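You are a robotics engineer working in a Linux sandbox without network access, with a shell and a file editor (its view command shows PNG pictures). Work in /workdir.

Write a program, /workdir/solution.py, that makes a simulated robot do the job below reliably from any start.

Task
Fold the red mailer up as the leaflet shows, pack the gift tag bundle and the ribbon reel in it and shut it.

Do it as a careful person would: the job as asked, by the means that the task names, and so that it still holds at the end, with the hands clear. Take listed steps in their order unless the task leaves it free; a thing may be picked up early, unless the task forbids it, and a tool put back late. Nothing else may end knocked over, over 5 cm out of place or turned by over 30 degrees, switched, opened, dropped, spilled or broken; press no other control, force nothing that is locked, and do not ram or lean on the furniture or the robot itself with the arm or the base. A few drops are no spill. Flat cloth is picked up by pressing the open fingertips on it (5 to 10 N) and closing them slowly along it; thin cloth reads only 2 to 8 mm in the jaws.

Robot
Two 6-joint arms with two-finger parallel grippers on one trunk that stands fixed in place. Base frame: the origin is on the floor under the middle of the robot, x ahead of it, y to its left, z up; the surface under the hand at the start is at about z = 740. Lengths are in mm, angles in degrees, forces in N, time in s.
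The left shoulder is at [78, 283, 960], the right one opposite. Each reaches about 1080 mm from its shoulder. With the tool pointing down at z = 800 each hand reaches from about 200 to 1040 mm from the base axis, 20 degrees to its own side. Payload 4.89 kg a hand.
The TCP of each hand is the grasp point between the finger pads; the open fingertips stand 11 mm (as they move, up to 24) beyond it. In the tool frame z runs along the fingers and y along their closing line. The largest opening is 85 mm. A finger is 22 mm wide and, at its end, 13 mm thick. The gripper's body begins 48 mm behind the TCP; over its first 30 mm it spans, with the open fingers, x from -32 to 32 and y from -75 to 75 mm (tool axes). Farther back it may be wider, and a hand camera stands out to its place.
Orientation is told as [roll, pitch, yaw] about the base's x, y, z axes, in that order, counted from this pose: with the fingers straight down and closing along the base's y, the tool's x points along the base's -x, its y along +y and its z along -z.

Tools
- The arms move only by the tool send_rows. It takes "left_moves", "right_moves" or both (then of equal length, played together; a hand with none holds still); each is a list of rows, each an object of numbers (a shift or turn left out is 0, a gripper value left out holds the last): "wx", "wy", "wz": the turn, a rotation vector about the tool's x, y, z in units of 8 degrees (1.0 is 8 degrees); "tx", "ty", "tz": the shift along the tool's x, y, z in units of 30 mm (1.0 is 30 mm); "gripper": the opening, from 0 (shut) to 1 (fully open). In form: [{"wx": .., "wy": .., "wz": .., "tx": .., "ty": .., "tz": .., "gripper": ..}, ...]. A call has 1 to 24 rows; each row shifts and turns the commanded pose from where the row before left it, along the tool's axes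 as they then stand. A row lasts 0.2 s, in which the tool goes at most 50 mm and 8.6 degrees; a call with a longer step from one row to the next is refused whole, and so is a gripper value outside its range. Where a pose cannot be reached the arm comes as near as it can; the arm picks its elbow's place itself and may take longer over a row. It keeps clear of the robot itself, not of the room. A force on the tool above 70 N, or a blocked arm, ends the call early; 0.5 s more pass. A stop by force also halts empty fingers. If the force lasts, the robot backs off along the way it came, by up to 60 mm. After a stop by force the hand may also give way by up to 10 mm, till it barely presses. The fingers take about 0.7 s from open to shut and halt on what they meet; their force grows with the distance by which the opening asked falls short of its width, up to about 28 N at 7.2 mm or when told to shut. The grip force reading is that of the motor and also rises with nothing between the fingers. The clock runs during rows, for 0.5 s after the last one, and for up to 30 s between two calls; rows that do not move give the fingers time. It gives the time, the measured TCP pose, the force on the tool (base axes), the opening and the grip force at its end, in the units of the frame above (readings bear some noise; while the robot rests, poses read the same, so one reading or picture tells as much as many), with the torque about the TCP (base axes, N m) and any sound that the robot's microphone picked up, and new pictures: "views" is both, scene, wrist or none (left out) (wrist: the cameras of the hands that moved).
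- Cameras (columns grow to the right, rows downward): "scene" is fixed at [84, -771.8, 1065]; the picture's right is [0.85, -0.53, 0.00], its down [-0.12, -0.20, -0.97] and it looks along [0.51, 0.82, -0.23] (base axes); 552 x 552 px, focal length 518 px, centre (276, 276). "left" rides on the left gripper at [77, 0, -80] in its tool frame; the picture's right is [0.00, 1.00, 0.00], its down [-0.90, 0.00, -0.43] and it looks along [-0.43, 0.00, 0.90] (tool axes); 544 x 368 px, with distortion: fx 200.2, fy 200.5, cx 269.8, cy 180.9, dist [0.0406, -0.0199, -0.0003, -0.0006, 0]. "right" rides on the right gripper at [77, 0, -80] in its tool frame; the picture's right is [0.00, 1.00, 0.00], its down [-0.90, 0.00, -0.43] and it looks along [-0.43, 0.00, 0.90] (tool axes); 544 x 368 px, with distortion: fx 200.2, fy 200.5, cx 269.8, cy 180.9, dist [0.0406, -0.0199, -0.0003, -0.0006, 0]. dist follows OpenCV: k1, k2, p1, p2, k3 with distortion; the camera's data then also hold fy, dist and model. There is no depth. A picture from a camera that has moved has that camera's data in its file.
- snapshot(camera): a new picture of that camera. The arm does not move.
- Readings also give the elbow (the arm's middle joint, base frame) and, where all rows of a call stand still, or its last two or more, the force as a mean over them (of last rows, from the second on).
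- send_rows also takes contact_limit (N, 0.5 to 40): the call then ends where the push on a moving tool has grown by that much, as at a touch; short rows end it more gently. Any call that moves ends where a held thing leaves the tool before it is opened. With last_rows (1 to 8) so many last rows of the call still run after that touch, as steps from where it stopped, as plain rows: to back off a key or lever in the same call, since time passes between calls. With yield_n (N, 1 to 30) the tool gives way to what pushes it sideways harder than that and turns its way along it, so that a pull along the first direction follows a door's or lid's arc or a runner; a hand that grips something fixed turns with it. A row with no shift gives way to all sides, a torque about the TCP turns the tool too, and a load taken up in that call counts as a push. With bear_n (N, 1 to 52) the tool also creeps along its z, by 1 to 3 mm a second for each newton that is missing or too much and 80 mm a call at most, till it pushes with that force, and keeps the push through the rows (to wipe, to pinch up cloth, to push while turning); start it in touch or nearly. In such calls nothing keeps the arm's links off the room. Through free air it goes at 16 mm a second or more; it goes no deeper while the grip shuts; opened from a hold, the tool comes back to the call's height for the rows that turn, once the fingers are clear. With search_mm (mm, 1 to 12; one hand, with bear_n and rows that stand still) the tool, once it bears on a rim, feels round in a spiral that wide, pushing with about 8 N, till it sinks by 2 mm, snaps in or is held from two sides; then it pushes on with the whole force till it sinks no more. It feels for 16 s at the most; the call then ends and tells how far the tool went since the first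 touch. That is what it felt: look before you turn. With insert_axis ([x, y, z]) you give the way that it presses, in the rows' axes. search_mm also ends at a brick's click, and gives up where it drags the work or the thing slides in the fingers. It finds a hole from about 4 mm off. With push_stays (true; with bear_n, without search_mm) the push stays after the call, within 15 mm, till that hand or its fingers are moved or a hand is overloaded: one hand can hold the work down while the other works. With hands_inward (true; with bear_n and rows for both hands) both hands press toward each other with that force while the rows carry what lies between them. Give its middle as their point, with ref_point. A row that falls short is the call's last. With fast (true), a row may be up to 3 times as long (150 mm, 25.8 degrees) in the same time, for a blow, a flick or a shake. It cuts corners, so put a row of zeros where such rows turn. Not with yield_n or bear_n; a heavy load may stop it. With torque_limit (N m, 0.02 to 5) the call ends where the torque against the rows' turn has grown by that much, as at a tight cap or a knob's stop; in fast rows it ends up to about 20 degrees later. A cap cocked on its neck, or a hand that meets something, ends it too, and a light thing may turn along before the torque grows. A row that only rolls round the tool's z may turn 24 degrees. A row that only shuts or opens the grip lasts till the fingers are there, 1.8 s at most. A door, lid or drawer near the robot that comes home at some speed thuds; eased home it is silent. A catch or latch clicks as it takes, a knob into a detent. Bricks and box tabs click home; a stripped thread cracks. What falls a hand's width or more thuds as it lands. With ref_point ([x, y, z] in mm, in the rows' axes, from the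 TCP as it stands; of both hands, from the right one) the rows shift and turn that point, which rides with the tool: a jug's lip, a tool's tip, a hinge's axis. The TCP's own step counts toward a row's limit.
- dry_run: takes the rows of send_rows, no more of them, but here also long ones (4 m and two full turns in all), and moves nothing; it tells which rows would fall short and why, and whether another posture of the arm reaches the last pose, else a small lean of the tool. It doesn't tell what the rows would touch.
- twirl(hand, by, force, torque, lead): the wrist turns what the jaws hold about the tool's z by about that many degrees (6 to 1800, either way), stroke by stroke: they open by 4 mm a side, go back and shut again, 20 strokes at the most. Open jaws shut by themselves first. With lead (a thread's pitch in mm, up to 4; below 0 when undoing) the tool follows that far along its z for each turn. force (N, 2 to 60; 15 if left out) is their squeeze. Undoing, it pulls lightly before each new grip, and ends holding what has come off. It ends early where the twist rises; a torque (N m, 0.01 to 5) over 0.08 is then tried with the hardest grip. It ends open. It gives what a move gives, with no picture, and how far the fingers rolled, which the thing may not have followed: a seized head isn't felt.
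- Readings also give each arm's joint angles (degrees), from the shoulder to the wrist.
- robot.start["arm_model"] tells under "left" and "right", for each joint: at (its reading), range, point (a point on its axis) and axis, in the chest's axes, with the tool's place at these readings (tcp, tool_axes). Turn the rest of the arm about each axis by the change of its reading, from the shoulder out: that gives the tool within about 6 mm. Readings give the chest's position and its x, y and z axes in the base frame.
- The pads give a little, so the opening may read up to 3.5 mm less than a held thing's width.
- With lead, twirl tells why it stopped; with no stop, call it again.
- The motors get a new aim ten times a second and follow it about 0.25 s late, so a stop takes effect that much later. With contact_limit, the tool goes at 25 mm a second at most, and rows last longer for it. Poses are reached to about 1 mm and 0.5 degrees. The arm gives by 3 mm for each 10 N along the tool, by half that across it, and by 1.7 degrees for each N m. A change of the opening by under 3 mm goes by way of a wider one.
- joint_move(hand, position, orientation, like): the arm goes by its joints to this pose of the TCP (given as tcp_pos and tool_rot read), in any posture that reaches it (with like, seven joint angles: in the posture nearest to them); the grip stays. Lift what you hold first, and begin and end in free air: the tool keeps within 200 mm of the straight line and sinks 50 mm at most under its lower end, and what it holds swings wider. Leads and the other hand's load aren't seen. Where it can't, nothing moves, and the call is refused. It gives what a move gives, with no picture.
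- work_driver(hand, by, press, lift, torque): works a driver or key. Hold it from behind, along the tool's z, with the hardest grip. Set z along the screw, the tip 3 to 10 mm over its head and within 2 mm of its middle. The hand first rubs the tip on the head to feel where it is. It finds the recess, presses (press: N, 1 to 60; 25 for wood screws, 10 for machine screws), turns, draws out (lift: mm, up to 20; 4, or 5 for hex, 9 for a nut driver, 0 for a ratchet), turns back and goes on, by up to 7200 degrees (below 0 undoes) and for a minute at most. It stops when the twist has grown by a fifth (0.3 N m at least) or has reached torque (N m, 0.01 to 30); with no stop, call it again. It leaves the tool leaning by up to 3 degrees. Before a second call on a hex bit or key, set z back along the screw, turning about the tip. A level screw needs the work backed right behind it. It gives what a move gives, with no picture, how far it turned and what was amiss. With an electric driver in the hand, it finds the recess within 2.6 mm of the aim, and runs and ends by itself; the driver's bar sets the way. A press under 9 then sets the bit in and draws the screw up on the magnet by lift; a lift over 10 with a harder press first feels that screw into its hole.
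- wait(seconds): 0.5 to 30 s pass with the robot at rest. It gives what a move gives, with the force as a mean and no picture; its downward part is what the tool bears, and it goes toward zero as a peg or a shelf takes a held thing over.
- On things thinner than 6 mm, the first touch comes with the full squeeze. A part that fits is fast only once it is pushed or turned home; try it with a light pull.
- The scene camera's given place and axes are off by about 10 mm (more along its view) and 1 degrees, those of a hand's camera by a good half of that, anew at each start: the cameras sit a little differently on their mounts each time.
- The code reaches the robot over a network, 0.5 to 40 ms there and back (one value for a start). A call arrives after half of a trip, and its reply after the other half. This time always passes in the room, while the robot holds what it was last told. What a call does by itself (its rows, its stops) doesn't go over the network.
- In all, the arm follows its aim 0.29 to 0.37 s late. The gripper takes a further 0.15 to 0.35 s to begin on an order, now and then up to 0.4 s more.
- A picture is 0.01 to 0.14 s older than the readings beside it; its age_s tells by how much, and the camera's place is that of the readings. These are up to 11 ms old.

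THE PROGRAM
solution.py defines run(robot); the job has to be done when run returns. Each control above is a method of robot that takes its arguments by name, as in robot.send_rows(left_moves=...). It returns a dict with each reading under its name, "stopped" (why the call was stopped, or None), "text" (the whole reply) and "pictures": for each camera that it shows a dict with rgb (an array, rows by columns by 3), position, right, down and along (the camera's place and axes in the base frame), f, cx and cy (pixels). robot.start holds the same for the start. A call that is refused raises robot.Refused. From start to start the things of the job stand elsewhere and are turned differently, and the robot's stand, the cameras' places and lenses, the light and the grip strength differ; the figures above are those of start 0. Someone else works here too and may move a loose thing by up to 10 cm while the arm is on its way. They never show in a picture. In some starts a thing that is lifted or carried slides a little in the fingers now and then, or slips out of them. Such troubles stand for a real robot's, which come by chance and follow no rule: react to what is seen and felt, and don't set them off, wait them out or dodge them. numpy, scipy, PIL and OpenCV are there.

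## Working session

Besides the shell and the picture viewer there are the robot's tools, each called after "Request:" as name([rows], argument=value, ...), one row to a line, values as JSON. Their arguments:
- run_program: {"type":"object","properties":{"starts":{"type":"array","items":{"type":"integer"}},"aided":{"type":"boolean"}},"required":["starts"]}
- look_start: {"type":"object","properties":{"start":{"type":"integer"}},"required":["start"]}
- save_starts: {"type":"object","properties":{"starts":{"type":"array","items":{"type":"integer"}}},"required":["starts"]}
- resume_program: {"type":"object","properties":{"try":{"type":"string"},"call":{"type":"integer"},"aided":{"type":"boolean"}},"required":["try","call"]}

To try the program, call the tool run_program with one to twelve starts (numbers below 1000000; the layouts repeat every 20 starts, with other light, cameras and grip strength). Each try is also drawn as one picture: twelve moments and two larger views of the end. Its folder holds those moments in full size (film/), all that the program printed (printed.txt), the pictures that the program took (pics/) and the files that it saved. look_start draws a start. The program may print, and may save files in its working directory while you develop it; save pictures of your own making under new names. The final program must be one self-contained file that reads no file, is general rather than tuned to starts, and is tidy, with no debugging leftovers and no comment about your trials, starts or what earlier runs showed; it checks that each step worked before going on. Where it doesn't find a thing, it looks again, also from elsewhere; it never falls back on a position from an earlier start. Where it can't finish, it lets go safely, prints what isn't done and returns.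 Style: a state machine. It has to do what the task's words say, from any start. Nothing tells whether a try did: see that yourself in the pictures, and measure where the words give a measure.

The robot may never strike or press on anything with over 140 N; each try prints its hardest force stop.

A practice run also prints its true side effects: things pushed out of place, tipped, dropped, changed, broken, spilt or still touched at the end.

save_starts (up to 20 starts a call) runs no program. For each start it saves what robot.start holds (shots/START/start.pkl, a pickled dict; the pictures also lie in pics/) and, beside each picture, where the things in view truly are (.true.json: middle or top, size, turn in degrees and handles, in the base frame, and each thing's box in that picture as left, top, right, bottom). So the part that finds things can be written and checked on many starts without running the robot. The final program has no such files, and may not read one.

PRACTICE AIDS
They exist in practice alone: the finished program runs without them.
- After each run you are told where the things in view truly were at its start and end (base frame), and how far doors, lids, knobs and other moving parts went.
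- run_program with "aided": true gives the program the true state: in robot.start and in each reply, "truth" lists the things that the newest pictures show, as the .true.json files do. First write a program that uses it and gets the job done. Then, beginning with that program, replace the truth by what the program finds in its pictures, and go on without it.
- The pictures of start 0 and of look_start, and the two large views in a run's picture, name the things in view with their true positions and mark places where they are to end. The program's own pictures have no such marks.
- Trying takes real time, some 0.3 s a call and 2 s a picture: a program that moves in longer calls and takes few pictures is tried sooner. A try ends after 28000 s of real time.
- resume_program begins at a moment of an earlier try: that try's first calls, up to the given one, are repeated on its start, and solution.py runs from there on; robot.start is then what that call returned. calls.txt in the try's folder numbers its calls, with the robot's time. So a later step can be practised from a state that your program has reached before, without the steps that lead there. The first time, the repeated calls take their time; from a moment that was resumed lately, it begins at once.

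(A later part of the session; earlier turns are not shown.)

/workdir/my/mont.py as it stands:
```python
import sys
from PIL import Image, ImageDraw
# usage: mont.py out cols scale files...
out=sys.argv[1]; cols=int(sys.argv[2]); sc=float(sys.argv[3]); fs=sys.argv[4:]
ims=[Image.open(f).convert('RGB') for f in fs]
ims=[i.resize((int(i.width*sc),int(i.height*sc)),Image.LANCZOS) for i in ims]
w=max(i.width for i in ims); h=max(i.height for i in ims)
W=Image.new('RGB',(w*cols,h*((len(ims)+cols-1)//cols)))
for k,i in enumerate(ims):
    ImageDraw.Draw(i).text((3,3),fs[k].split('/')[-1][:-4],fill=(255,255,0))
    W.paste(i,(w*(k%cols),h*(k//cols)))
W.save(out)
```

View /workdir/my/a.png

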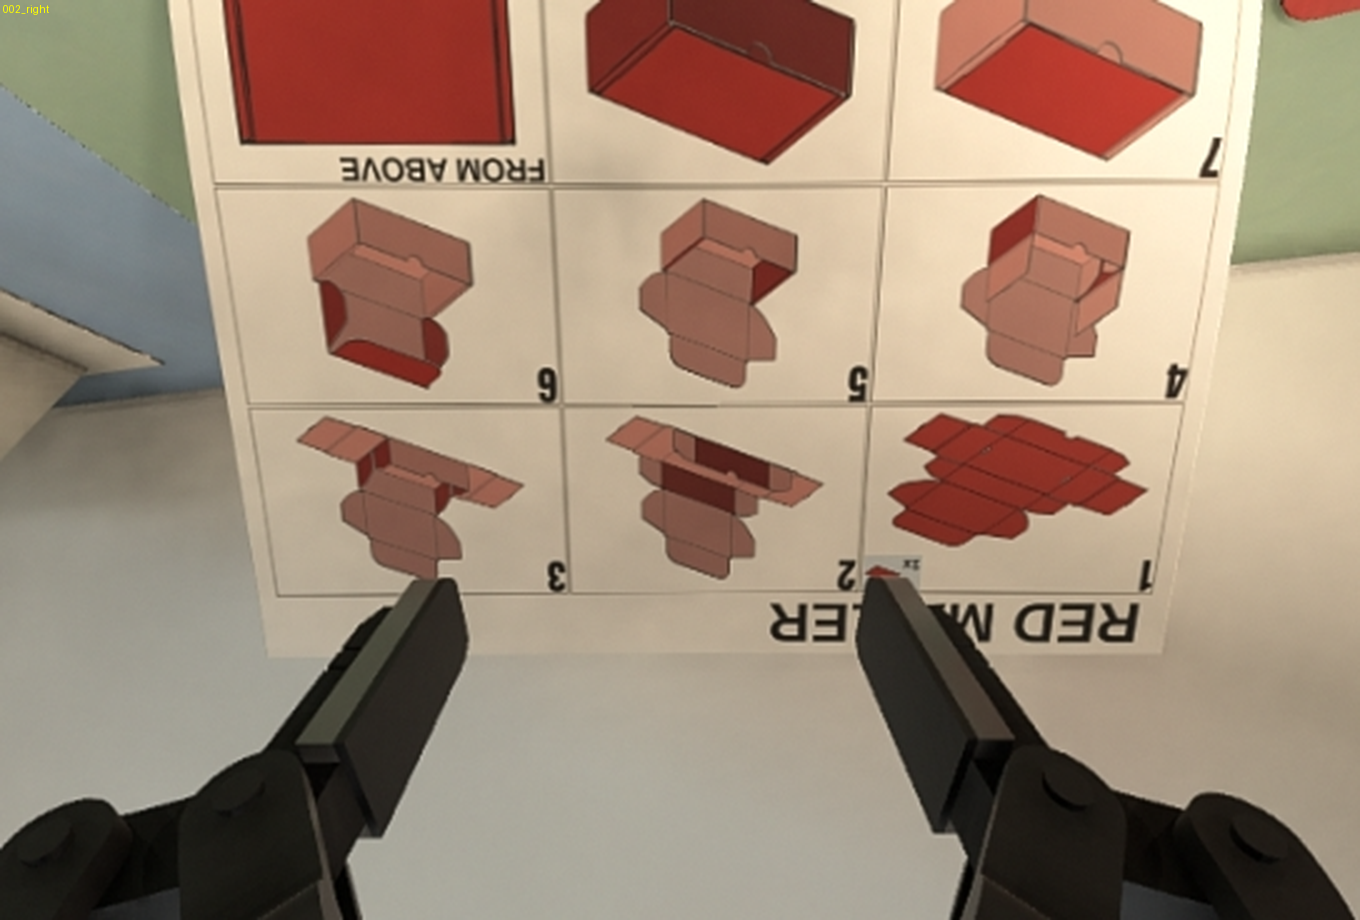

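View /workdir/my/b.png

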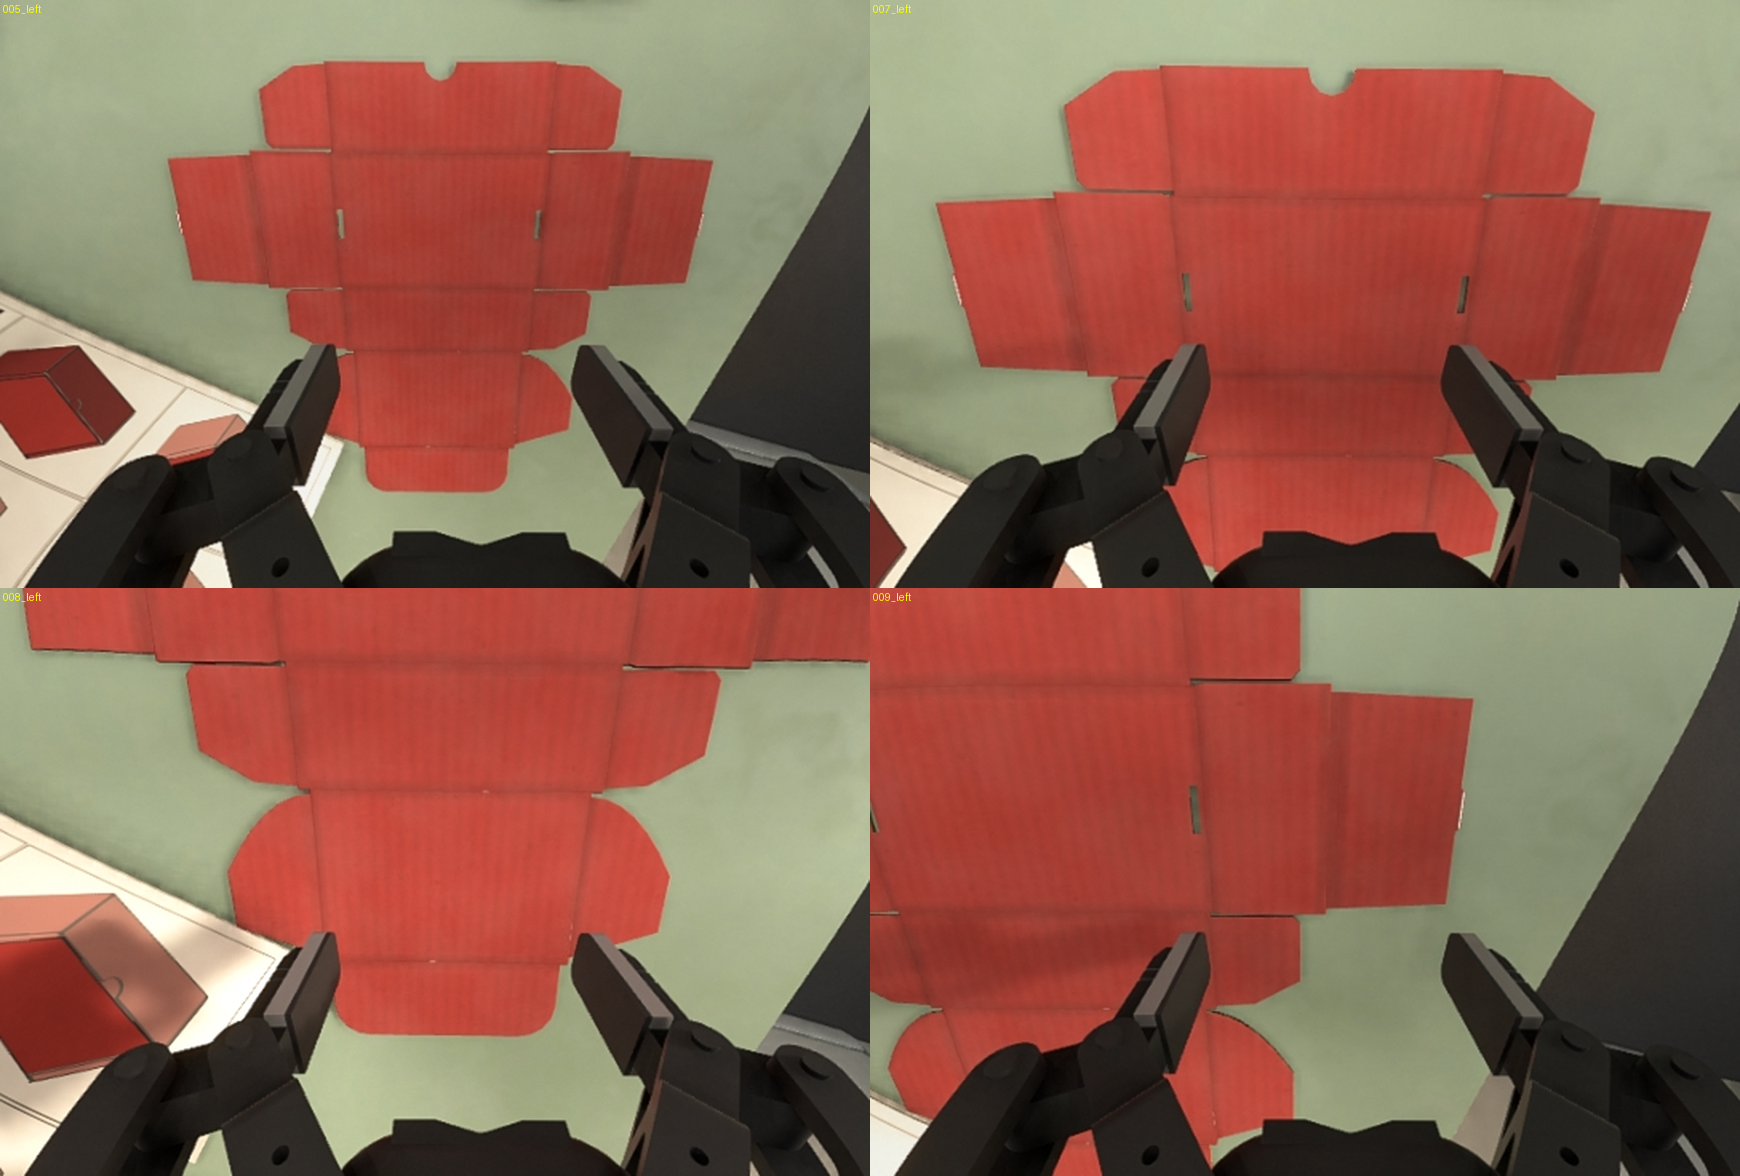

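View /workdir/my/c.png

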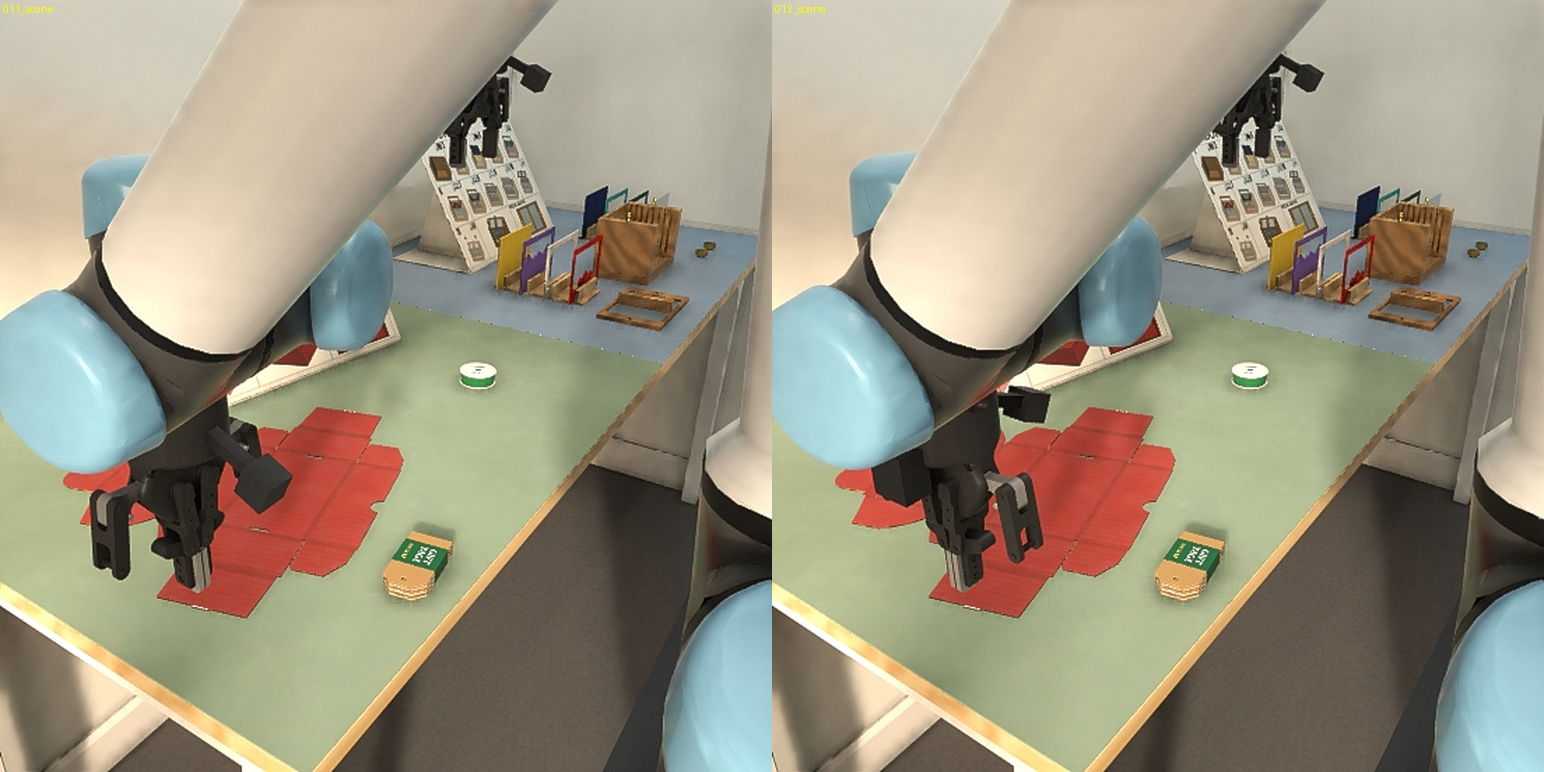

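```bash
cd /workdir; cat > my/lib.py <<'E'
import numpy as np, json
from scipy.spatial.transform import Rotation as Rot
np.set_printoptions(precision=1,suppress=True,linewidth=200)
R0=np.diag([-1.,1,-1])
def rpy(r,p,y): return Rot.from_euler('xyz',[r,p,y],degrees=True).as_matrix()@R0
def pose(rd,h): return np.array(rd[h+'_tcp_pos']),rpy(*rd[h+'_tool_rot'])
def rows_to(p,R,p1,R1,g=None,n=None):
    rv=Rot.from_matrix(R.T@R1).as_rotvec()
    if n is None: n=int(max(1,np.ceil(np.linalg.norm(p1-p)/45),np.ceil(np.degrees(np.linalg.norm(rv))/8)))
    out=[]
    for i in range(n):
        Ri=R@Rot.from_rotvec(rv*i/n).as_matrix()
        t=Ri.T@(p1-p)/n/30; w=np.degrees(rv)/n/8
        r=dict(tx=t[0],ty=t[1],tz=t[2],wx=w[0],wy=w[1],wz=w[2])
        r={k:float(v) for k,v in r.items()}
        if g is not None: r['gripper']=g
        out.append(r)
    return out
E
cat my/lib.py > solution.py; cat >> solution.py <<'E'
def run(robot):
    rd=robot.start
    def show(h,tag=''):
        print(tag,h,rd[h+'_tcp_pos'],rd[h+'_tool_rot'],rd[h+'_force'],rd[h+'_opening'],rd['stopped'],rd['time'])
    def go(h,p1,R1,g=None,views='none',**k):
        nonlocal rd
        p,R=pose(rd,h)
        rd=robot.send_rows(**{h+'_moves':rows_to(p,R,np.array(p1,float),R1,g)},views=views,**k)
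        show(h,p1)
        return rd
    def rows(h,r,**k):
        nonlocal rd
        rd=robot.send_rows(**{h+'_moves':r},**k); show(h,k)
    go('left',[550,130,950],rpy(0,0,90))
    go('right',[550,-150,1000],rpy(0,0,90))
    go('right',[550,-10,1000],rpy(0,-64.5+0,90)) if False else None
    go('right',[550,-20,1000],rpy(0,-90,90))
    for g in [1,0.5,0.0]:
        rows('left',[dict(gripper=g)]+[{}]*3)
        robot.snapshot(camera='right')
    go('left',[550,130,950],rpy(0,0,0))
    rows('left',[{}]*3)
    robot.snapshot(camera='right')
    rows('left',[dict(gripper=1)]+[{}]*3)
    robot.snapshot(camera='right')
    go('right',[550,-250,1050],rpy(0,0,0))
    go('left',[420,300,800],rpy(0,0,0),g=0)
    rows('left',[{}]*3)
    rows('left',[dict(tz=0.3)]*8,contact_limit=2)
    rows('left',[{}]*3)
    rows('left',[{}]*3)
    rows('left',[dict(tz=1/30)]+[{}]*3)
    rows('left',[dict(tz=1/30)]+[{}]*3)
    rows('left',[dict(tz=1/30)]+[{}]*3)
    rows('left',[dict(tz=1/30)]+[{}]*3)
    rows('left',[dict(tz=-1/30)]+[{}]*3)
    rows('left',[dict(tz=-1/30)]+[{}]*3)
    rows('left',[dict(tz=-1/30)]+[{}]*3)
    rows('left',[dict(tz=-1/30)]+[{}]*3)
    rows('left',[dict(tz=-1/30)]+[{}]*3)
    rows('left',[dict(tz=-1/30)]+[{}]*3)
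    rows('left',[dict(tz=-1,gripper=1)]+[{}]*3)
    rows('left',[dict(tz=0.3)]*8,contact_limit=2)
    rows('left',[{}]*3)
    rows('left',[dict(tz=-1,gripper=.5)]+[{}]*3)
    rows('left',[dict(tz=0.3)]*8,contact_limit=2)
    rows('left',[{}]*3)
    print(rd['text'])
    rows('left',[dict(tz=-1)]+[{}]*3)
E
```

```text
(no output)
```

Request:
run_program(starts=[17])

```text
start 17: the program ran to its end; ended at 62 s after 37 calls; force stops 0; side effects: none; picture: runs/003_start17/film.png
truly, at the start (base frame, mm): red mailer middle [630.0, -1.0, 741.0], turned -81.0 degrees; gift tag bundle middle [768.0, 221.0, 748.0], turned 45.0 degrees; red mailer inside top [634.0, 0.0, 742.0], turned -81.0 degrees; ribbon reel middle [583.0, -248.0, 749.0], turned 157.0 degrees; red mailer left inner wall middle [604.0, 167.0, 741.0], turned to -0.0 degrees (shut 90.0, open 0.0); red mailer right inner wall middle [655.0, -170.0, 741.0], turned to -0.0 degrees (shut 90.0, open 0.0); red mailer left wall top middle [608.0, 138.0, 741.0], turned to -0.0 degrees (shut 90.0, open 0.0); red mailer right wall top middle [651.0, -140.0, 741.0], turned to -0.0 degrees (shut 90.0, open 0.0); red mailer left outer wall middle [613.0, 107.0, 741.0], turned to -0.0 degrees (shut 90.0, open 0.0); red mailer right outer wall middle [646.0, -109.0, 741.0], turned to -0.0 degrees (shut 90.0, open 0.0); red mailer left back ear middle [691.0, 110.0, 741.0], turned to 0.0 degrees (shut 90.0, open 0.0); red mailer left front ear middle [537.0, 87.0, 741.0], turned to -0.0 degrees (shut 90.0, open 0.0); red mailer right back ear middle [722.0, -89.0, 741.0], turned to 0.0 degrees (shut 90.0, open 0.0); red mailer right front ear middle [568.0, -112.0, 741.0], turned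 to -0.0 degrees (shut 90.0, open 0.0); red mailer left lid wing middle [773.0, 115.0, 741.0], turned to 0.0 degrees (shut 90.0, open 0.0); red mailer right lid wing middle [801.0, -70.0, 741.0], turned to 0.0 degrees (shut 90.0, open 0.0)
truly, at the end (base frame, mm): red mailer middle [630.0, -1.0, 741.0], turned -81.0 degrees; gift tag bundle middle [768.0, 221.0, 748.0], turned 45.0 degrees; red mailer inside top [634.0, 0.0, 742.0], turned -81.0 degrees; ribbon reel middle [583.0, -248.0, 749.0], turned 157.0 degrees; red mailer left inner wall middle [604.0, 167.0, 741.0], turned to -0.0 degrees (shut 90.0, open 0.0); red mailer left front ear middle [537.0, 87.0, 741.0], turned to -0.0 degrees (shut 90.0, open 0.0); red mailer left wall top middle [608.0, 138.0, 741.0], turned to -0.0 degrees (shut 90.0, open 0.0); red mailer left outer wall middle [613.0, 107.0, 741.0], turned to -0.0 degrees (shut 90.0, open 0.0); red mailer left back ear middle [691.0, 110.0, 741.0], turned to 0.0 degrees (shut 90.0, open 0.0); red mailer right inner wall middle [655.0, -170.0, 741.0], turned to -0.0 degrees (shut 90.0, open 0.0); red mailer right front ear middle [568.0, -112.0, 741.0], turned to -0.0 degrees (shut 90.0, open 0.0); red mailer front wall middle [551.0, -13.0, 741.0], turned to 0.0 degrees (shut 90.0, open 0.0); red mailer right wall top middle [651.0, -140.0, 741.0], turned to -0.0 degrees (shut 90.0, open 0.0); red mailer right outer wall middle [646.0, -109.0, 741.0], turned to -0.0 degrees (shut 90.0, open 0.0); red mailer right back ear middle [722.0, -89.0, 741.0], turned to 0.0 degrees (shut 90.0, open 0.0); red mailer left lid wing middle [773.0, 115.0, 741.0], turned to 0.0 degrees (shut 90.0, open 0.0)
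truly, parts that move: red mailer left inner wall turns from 90 (shut) to 0 (open) degrees: -0 at the start, -0 to -0 on the way, -0 at the end; red mailer right inner wall turns from 90 (shut) to 0 (open) degrees: -0 at the start, -0 to -0 on the way, -0 at the end; red mailer left wall top turns from 90 (shut) to 0 (open) degrees: -0 at the start, -0 to -0 on the way, -0 at the end; red mailer right wall top turns from 90 (shut) to 0 (open) degrees: -0 at the start, -0 to -0 on the way, -0 at the end; red mailer left outer wall turns from 90 (shut) to 0 (open) degrees: -0 at the start, -0 to -0 on the way, -0 at the end; red mailer right outer wall turns from 90 (shut) to 0 (open) degrees: -0 at the start, -0 to -0 on the way, -0 at the end; red mailer left back ear turns from 90 (shut) to 0 (open) degrees: 0 at the start, 0 to 0 on the way, 0 at the end; red mailer left front ear turns from 90 (shut) to 0 (open) degrees: -0 at the start, -0 to -0 on the way, -0 at the end
eft [418.8, 299.0, 729.0] [-0.1, 0.4, -0.1] [0.0, -0.9, 0.4] 0.0 None 33.4
{} left [418.8, 299.0, 729.0] [-0.1, 0.4, -0.1] [0.1, 0.4, 0.4] 0.0 None 34.6
{} left [418.9, 299.1, 728.1] [-0.1, 0.4, -0.1] [0.0, 0.0, -0.5] 0.0 None 36.0
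{} left [418.8, 299.3, 727.2] [-0.1, 0.4, -0.1] [0.2, 0.1, 1.1] 0.0 None 37.5
{} left [419.4, 299.9, 726.1] [-0.1, 0.4, -0.1] [0.8, -0.6, -0.9] 0.0 None 38.9
{} left [419.4, 299.9, 725.0] [-0.1, 0.4, -0.1] [-0.5, 0.1, 0.2] 0.0 None 40.3
{} left [419.6, 299.8, 726.0] [-0.1, 0.4, -0.1] [0.3, 0.0, -0.3] 0.0 None 41.7
{} left [419.6, 299.8, 727.3] [-0.1, 0.4, -0.1] [-0.5, 0.0, 0.0] 0.0 None 43.1
{} left [419.6, 299.8, 727.2] [-0.1, 0.4, -0.1] [-0.2, -0.4, 0.4] 0.0 None 44.6
{} left [419.5, 299.9, 728.2] [-0.1, 0.4, -0.1] [-0.4, 0.1, 0.2] 0.0 None 46.0
{} left [419.5, 299.8, 729.2] [-0.1, 0.4, -0.1] [-0.1, 0.7, -0.5] 0.0 None 47.4
{} left [419.3, 299.9, 730.2] [-0.1, 0.4, -0.1] [0.0, -0.1, -0.6] 0.0 None 48.8
{} left [419.4, 299.7, 760.9] [-0.1, 0.1, -0.1] [-0.2, 1.1, 0.0] 85.1 None 50.3
{'contact_limit': 2} left [419.0, 299.6, 689.1] [-0.1, 0.2, -0.1] [-0.6, 0.2, -0.2] 85.1 None 53.8
{} left [419.0, 299.6, 689.0] [-0.1, 0.2, -0.1] [0.5, -0.1, -0.5] 85.1 None 55.0
{} left [418.4, 300.6, 717.7] [-0.1, 0.1, -0.1] [0.3, 0.3, -0.5] 42.5 None 56.4
{'contact_limit': 2} left [418.3, 300.1, 662.5] [0.0, -0.2, 0.0] [-0.4, 0.7, 0.6] 42.5 stopped in row 8 (left hand): the force on the tool changed by as much as was asked; the commanded pose now lies on the row's line, as far along as the tool got 59.6
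{} left [418.2, 300.1, 662.6] [0.0, 0.0, -0.1] [-0.8, 0.0, 0.1] 42.5 None 60.8
time: 60.8
left_tcp_pos: [418.2, 300.1, 662.6]
left_tool_rot: [0.0, 0.0, -0.1]
left_force: [-0.8, 0.0, 0.1]
left_mean force: [-0.21, 0.18, 0.49]
left_ft_torque: [0.04, -0.01, 0.02]
left_opening: 42.5
left_grasp_force: 0.0
left_joint angles: [-2.3, 37.6, 0.0, 143.3, 180.9, 90.0, -2.3]
left_elbow: [313.2, 425.0, 1296.0]
right_tcp_pos: [550.4, -250.3, 1051.8]
right_tool_rot: [-0.1, -0.2, -0.1]
right_force: [-0.2, 0.3, -0.4]
right_mean force: [0.46, 0.01, -0.04]
right_ft_torque: [0.02, 0.03, 0.01]
right_opening: 85.1
right_grasp_force: 0.2
right_joint angles: [4.2, 2.6, 0.0, 100.8, 103.6, 90.1, 4.3]
right_elbow: [79.4, -414.9, 1384.1]
left joints allow a turn about the tool's z of: [170.0, -170.0]
chest position: [-0.1, 0.0, 959.9]
chest axes: [[1.0, 0.0, 0.0], [0.0, 1.0, 0.0], [0.0, 0.0, 1.0]]
{} left [419.3, 300.3, 690.8] [-0.1, 0.1, -0.1] [-0.1, 0.1, 0.2] 42.5 None 62.3
```

```bash
cd /workdir; P=runs/003_start17/pics; ls $P; head -12 runs/003_start17/printed.txt; python3 my/mont.py my/a.png 3 1.2 $(ls $P/*right.png | tail -5)
```

```text
000_left.json
000_left.png
000_right.json
000_right.png
000_scene.json
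000_scene.png
006_right.json
006_right.png
009_right.json
009_right.png
011_right.json
011_right.png
015_right.json
015_right.png
017_right.json
017_right.png
[550, 130, 950] left [550.6, 129.4, 949.7] [0.0, 0.1, 89.9] [-0.9, 0.1, 0.1] 85.0 None 3.1
[550, -150, 1000] right [549.0, -150.1, 999.7] [-0.2, -0.1, 89.9] [0.5, -1.8, 0.7] 85.1 None 6.1
[550, -20, 1000] right [551.0, -22.7, 999.0] [7.2, -87.4, 83.0] [-0.4, -0.9, 1.0] 85.1 None 9.6
{} left [550.0, 129.9, 949.8] [0.0, 0.1, 89.9] [0.1, 0.4, 0.0] 85.0 None 11.1
{} left [550.0, 129.9, 949.9] [0.0, 0.1, 89.9] [-0.5, -0.3, -0.7] 42.4 None 13.1
{} left [550.0, 129.9, 949.9] [0.0, 0.1, 89.9] [0.1, -0.2, 0.0] 0.0 None 15.1
[550, 130, 950] left [550.0, 130.1, 949.6] [0.2, -0.3, 0.0] [-0.1, 0.0, -0.6] 0.0 None 18.2
{} left [549.8, 130.1, 949.6] [0.2, -0.3, 0.1] [0.6, -0.2, -0.6] 0.0 None 19.4
{} left [549.8, 130.1, 949.6] [0.2, -0.3, 0.1] [-0.1, 0.2, 0.6] 84.8 None 21.8
[550, -250, 1050] right [550.4, -250.4, 1052.0] [-0.1, -0.2, -0.1] [0.0, 0.3, -0.1] 85.1 None 25.6
[420, 300, 800] left [419.3, 298.3, 799.8] [-0.2, 0.3, -0.1] [0.6, -0.8, 0.0] 0.0 None 27.4
{} left [419.4, 298.3, 799.7] [-0.1, 0.4, -0.1] [-0.2, -0.1, -0.1] 0.0 None 28.7
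```

View /workdir/my/a.png

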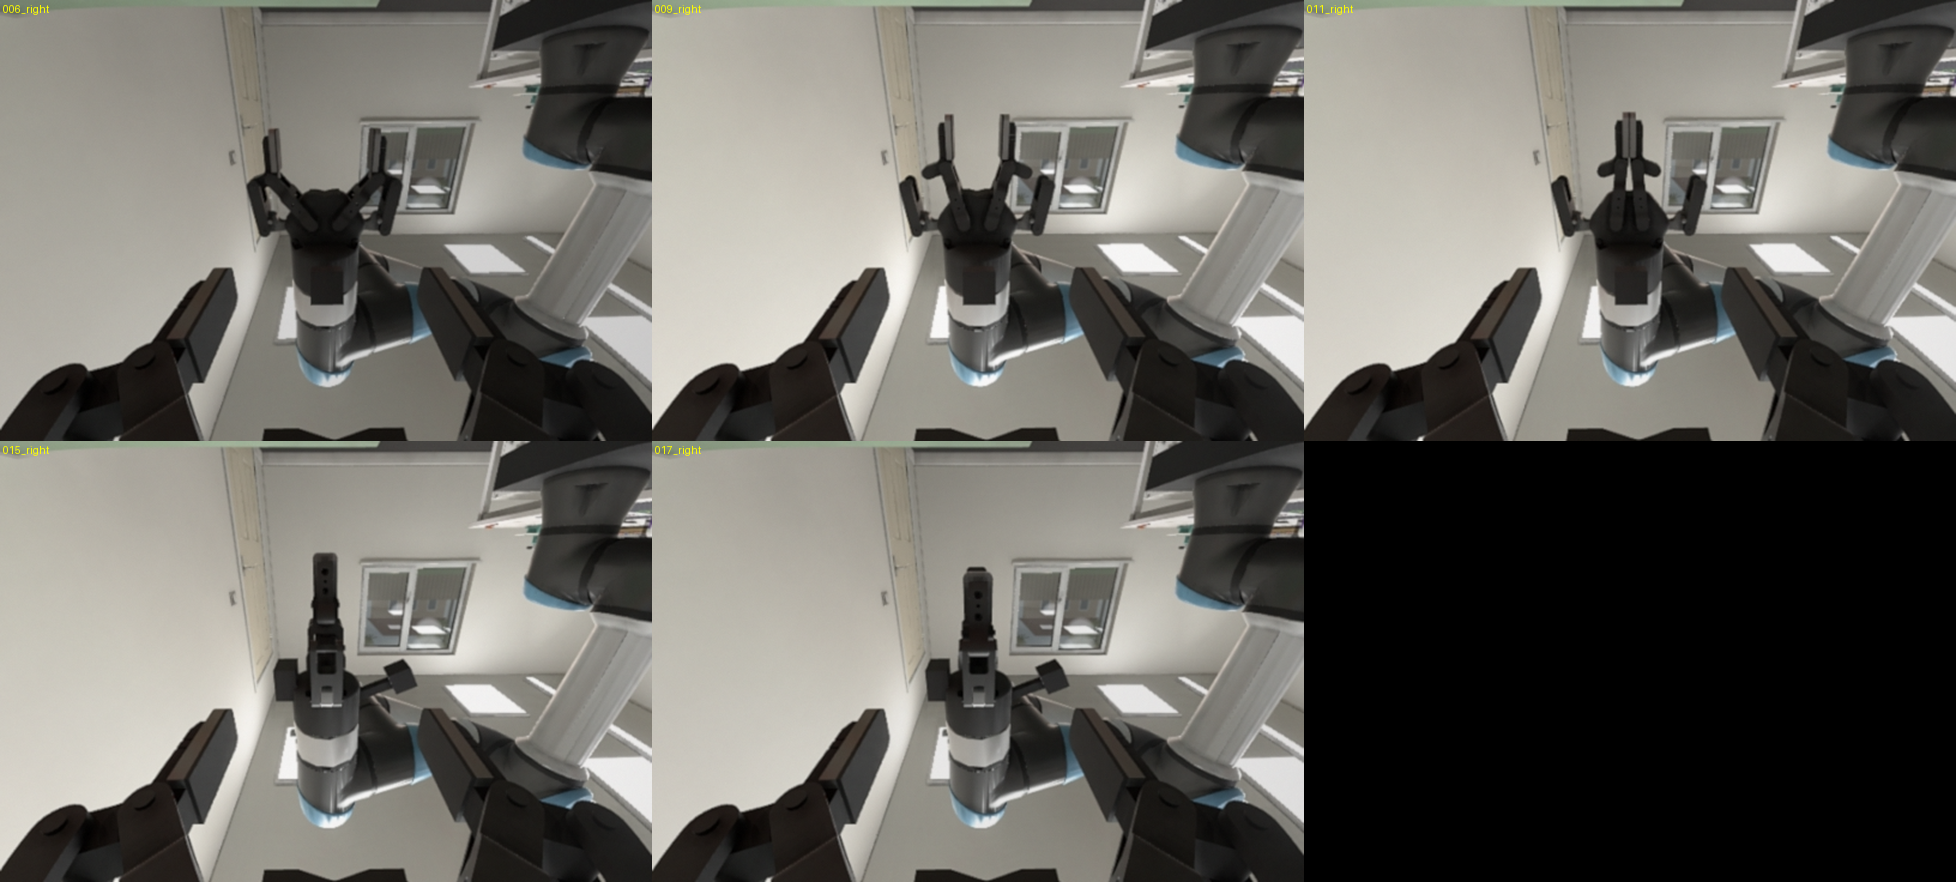

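```bash
cd /workdir; cat > my/cam.py <<'E'
import numpy as np, json, cv2
from PIL import Image
def load(base):
    c=json.load(open(base+'.json')); c['rgb']=np.array(Image.open(base+'.png').convert('RGB')); return c
def project(c,P):
    d=np.asarray(P,float)-np.array(c['position'])
    z=d@np.array(c['along']); x=d@np.array(c['right'])/z; y=d@np.array(c['down'])/z
    if 'dist' in c:
        k1,k2,p1,p2,k3=c['dist']; r2=x*x+y*y; f=1+k1*r2+k2*r2*r2+k3*r2**3
        x,y=x*f+2*p1*x*y+p2*(r2+2*x*x),y*f+p1*(r2+2*y*y)+2*p2*x*y
    return np.stack([c['f']*x+c['cx'],c.get('fy',c['f'])*y+c['cy']],-1)
def rect(c,o,u,v,ur,vr,s,grid=10):
    U,V=np.meshgrid(np.arange(ur[0],ur[1],1/s),np.arange(vr[0],vr[1],1/s))
    P=np.array(o)+U[...,None]*np.array(u)+V[...,None]*np.array(v)
    q=project(c,P).astype(np.float32)
    im=cv2.remap(c['rgb'],q[...,0],q[...,1],cv2.INTER_CUBIC)
    if grid:
        ov=im.copy()
        for a in range(int(np.ceil(ur[0]/grid))*grid,int(ur[1]),grid):
            cv2.line(ov,(int((a-ur[0])*s),0),(int((a-ur[0])*s),im.shape[0]),(0,255,255),1)
        for a in range(int(np.ceil(vr[0]/grid))*grid,int(vr[1]),grid):
            cv2.line(ov,(0,int((a-vr[0])*s)),(im.shape[1],int((a-vr[0])*s)),(0,255,255),1)
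        im=cv2.addWeighted(im,.75,ov,.25,0)
        for a in range(int(np.ceil(ur[0]/grid/2))*grid*2,int(ur[1]),grid*2): cv2.putText(im,str(a),(int((a-ur[0])*s),10),0,.35,(0,0,255))
        for a in range(int(np.ceil(vr[0]/grid/2))*grid*2,int(vr[1]),grid*2): cv2.putText(im,str(a),(0,int((a-vr[0])*s)),0,.35,(0,0,255))
    return im
E
python3 - <<'E'
import sys; sys.path.insert(0,'my')
from cam import *
P='runs/003_start17/pics/'
ims=[]
for n in ['006','011','015']:
    c=load(P+n+'_right'); c['rgb']=(255*(c['rgb']/255.)**0.6).astype(np.uint8)
    ims.append(rect(c,[550,130-(8 if n!='015' else 10),949.8],[1,0,0],[0,0,-1],(-95,95),(-200,35),3.2))
Image.fromarray(np.hstack(ims)).save('my/a.png')
E
```

```text
(no output)
```

View /workdir/my/a.png

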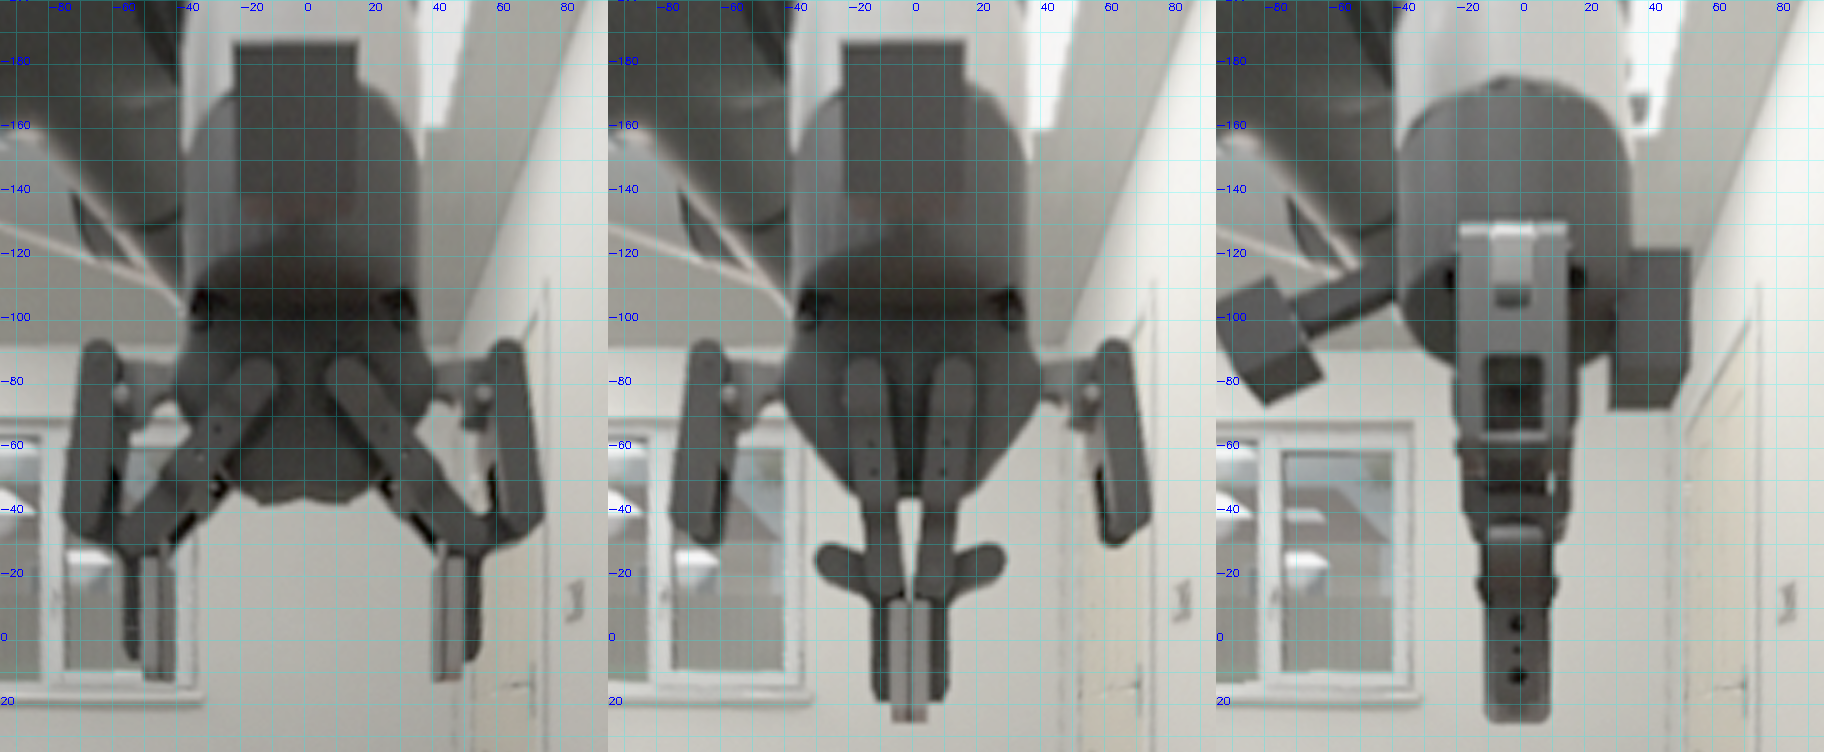

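```bash
cd /workdir; cat > my/lib.py <<'E'
import numpy as np, json
from scipy.spatial.transform import Rotation as Rot
np.set_printoptions(precision=1,suppress=True,linewidth=200)
R0=np.diag([-1.,1,-1])
def rot(ax,deg):
    ax={'x':[1,0,0],'y':[0,1,0],'z':[0,0,1]}[ax] if isinstance(ax,str) else ax
    ax=np.array(ax,float); return Rot.from_rotvec(ax/np.linalg.norm(ax)*np.radians(deg)).as_matrix()
def rpy(r,p,y): return Rot.from_euler('xyz',[r,p,y],degrees=True).as_matrix()@R0
def V(*a): return np.array(a,float)
def tipz(g):
    o=g*85; return float(np.sqrt(57.2**2-(o/2-6)**2*1.0)-32.5) if False else float(np.interp(o,[0,20,42.5,60,75,85],[24.3,24.3,22.5,19.3,15,11]))
PIV={'front wall':(0,-50.9),'back wall':(0,50.9),'left outer wall':(-80.9,0),'right outer wall':(80.9,0)}
class Rig:
    def __init__(s,robot):
        s.r=robot; s.rd=robot.start; s.cmd={}; s.g={}; s.T={}; s.n=0
        for h in('left','right'): s.cmd[h]=s.meas(h); s.g[h]=min(1,max(0,s.rd[h+'_opening']/85))
        s.truth()
    def meas(s,h): return np.array(s.rd[h+'_tcp_pos']),rpy(*s.rd[h+'_tool_rot'])
    def truth(s,rd=None):
        rd=rd or s.rd
        s.seen=set()
        for t in rd.get('truth',[]) or []:
            n=t['name'].replace('red mailer ',''); s.T[n]=t; s.seen.add(n)
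    def frame(s):
        m=s.T['red mailer']; c=V(*m['centre']); c[2]=740
        s.o=c; s.M=rot('z',m['yaw'])
    def W(s,p): return s.o+s.M@V(*p)
    def L(s,p): return s.M.T@(V(*p)-s.o)
    def tool(s,cam,lean=(0,0)):
        "cam: heading (deg, mailer frame) of the camera side; lean: (deg, heading) to which the body leans"
        R=rot('z',cam+180)@R0
        a,hd=lean
        return s.M@rot([-np.sin(np.radians(hd)),np.cos(np.radians(hd)),0],a)@R
    def at(s,p,R,off=None,g=0):
        "pose with the tool point off (default: tip middle) at mailer point p"
        off=V(0,0,tipz(g)) if off is None else V(*off)
        return (s.W(p)-R@off,R,g)
    def path(s,left=None,right=None,mm=45,deg=8,hold=0,tag='',show=True,**k):
        P={h:w for h,w in(('left',left),('right',right)) if w is not None}
        P={h:(w if isinstance(w,list) else [w]) for h,w in P.items()}
        N=max(len(w) for w in P.values())
        cur={h:(*s.cmd[h],s.g[h]) for h in P}; seq={h:[] for h in P}
        for i in range(N):
            tg={h:w[min(i,len(w)-1)] for h,w in P.items()}
            n=1
            for h in P:
                n=max(n,np.ceil(np.linalg.norm(tg[h][0]-cur[h][0])/mm-1e-6),np.ceil(np.degrees(Rot.from_matrix(cur[h][1].T@tg[h][1]).magnitude())/deg-1e-6))
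            n=int(n)
            for h in P:
                p,R,g=cur[h]; p1,R1,g1=tg[h]; g1=g if g1 is None else g1
                rv=Rot.from_matrix(R.T@R1).as_rotvec()
                for j in range(1,n+1): seq[h].append((p+(p1-p)*j/n,R@Rot.from_rotvec(rv*j/n).as_matrix(),g+(g1-g)*j/n))
                cur[h]=(p1,R1,g1)
        for h in P: seq[h]+=[seq[h][-1]]*hold
        n=len(next(iter(seq.values())))
        for a in range(0,n,24):
            mv={}
            for h in P:
                p,R=s.cmd[h]; rows=[]
                for p1,R1,g in seq[h][a:a+24]:
                    t=R.T@(p1-p)/30; w=np.degrees(Rot.from_matrix(R.T@R1).as_rotvec())/8
                    r=dict(tx=t[0],ty=t[1],tz=t[2],wx=w[0],wy=w[1],wz=w[2]); r={x:round(float(v),6) for x,v in r.items()}
                    if abs(g-s.g[h])>1e-6: r['gripper']=float(min(1,max(0,g))); s.g[h]=g
                    rows.append(r); p,R=p1,R1
                s.cmd[h]=(p,R); mv[h+'_moves']=rows
            kk=dict(k)
            if a+24<n: kk.pop('views',None)
            s.rd=s.r.send_rows(**mv,**kk); s.n+=1; s.truth()
            if s.rd['stopped'] or 'bear_n' in k or 'yield_n' in k:
                for h in P: s.cmd[h]=s.meas(h)
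            if s.rd['stopped']: break
        if show: s.show(tag,list(P))
        return s.rd
    def F(s,h): return s.M.T@V(*s.rd.get(h+'_mean force',s.rd[h+'_force']))
    def tip(s,h):
        p,R=s.meas(h); return s.L(p+R@V(0,0,tipz(s.rd[h+'_opening']/85)))
    def show(s,tag,hs=('left','right')):
        o=f"#{s.n} {s.rd['time']:.0f}s {tag}"
        for h in hs:
            o+=f" | {h[0].upper()} tip{s.tip(h)} F{s.F(h)} o{s.rd[h+'_opening']:.0f}"
            e=np.linalg.norm(s.meas(h)[0]-s.cmd[h][0])
            if e>2.5: o+=f' ERR{e:.0f}'
        if s.rd['stopped']: o+=' STOP '+s.rd['stopped'][:70]
        for l in s.rd['text'].split('\n'):
            if 'sound' in l or 'short' in l or 'heard' in l: o+=' ['+l[:120]+']'
        print(o+' '+s.angles())
    def angles(s):
        ab=lambda n:''.join(w[0] for w in n.split()).upper()
        o=' '.join(f"{ab(n)}={s.T[n]['now']:.0f}" for n in sorted(s.seen) if 'now' in s.T[n] and abs(s.T[n]['now'])>.9)
        if 'red mailer' in s.T:
            m=s.T['red mailer']; o+=f" M{s.L(m['centre'])} y{m['yaw']:.0f} t{m['tilt']}"
        return o
    def snap(s,cam):
        rd=s.r.snapshot(camera=cam); s.n+=1; s.truth(rd); print('  snap',cam,s.angles()); return rd
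    def shift(s,h,d,**k):
        p,R=s.cmd[h]; return s.path(**{h:(p+s.M@V(*d),R,None)},**k)
E
cat > my/e1.py <<'E'
def run(robot):
    s=Rig(robot); s.frame()
    RL=s.tool(180,(35,180)); RR=s.tool(-90)
    s.path(left=s.at((-50,10,100),RL),right=s.at((45,-130,100),RR))
    s.path(left=s.at((-50,10,20),RL),right=s.at((45,-130,15),RR),hold=2)
    s.shift('right',(0,0,-25),contact_limit=2,mm=2,tag='table')
    s.shift('right',(0,0,0),hold=3)
    s.shift('left',(0,0,-25),contact_limit=3,mm=2,tag='hold')
    s.shift('left',(0,0,-2),hold=3)
    s.path(right=s.at((45,-125,0.3),RR),hold=3,views='wrist')
    s.shift('right',(0,12,0),contact_limit=2,mm=1,tag='edge',hold=3)
    s.shift('right',(0,0,0),hold=3)
    t0=s.L(s.cmd['right'][0])
    for a in [4,8,12,16,20,30]:
        d=V(0,56*(1-np.cos(np.radians(a)))+a*.03,56*np.sin(np.radians(a)))
        s.path(right=(s.W(t0+d),RR,0),mm=2,hold=3,tag=f'a{a}',views='wrist' if a in(8,30) else 'none')
        s.show('',['left'])
    s.snap('scene')
E
cat my/lib.py my/e1.py > solution.py
```

```text
(no output)
```

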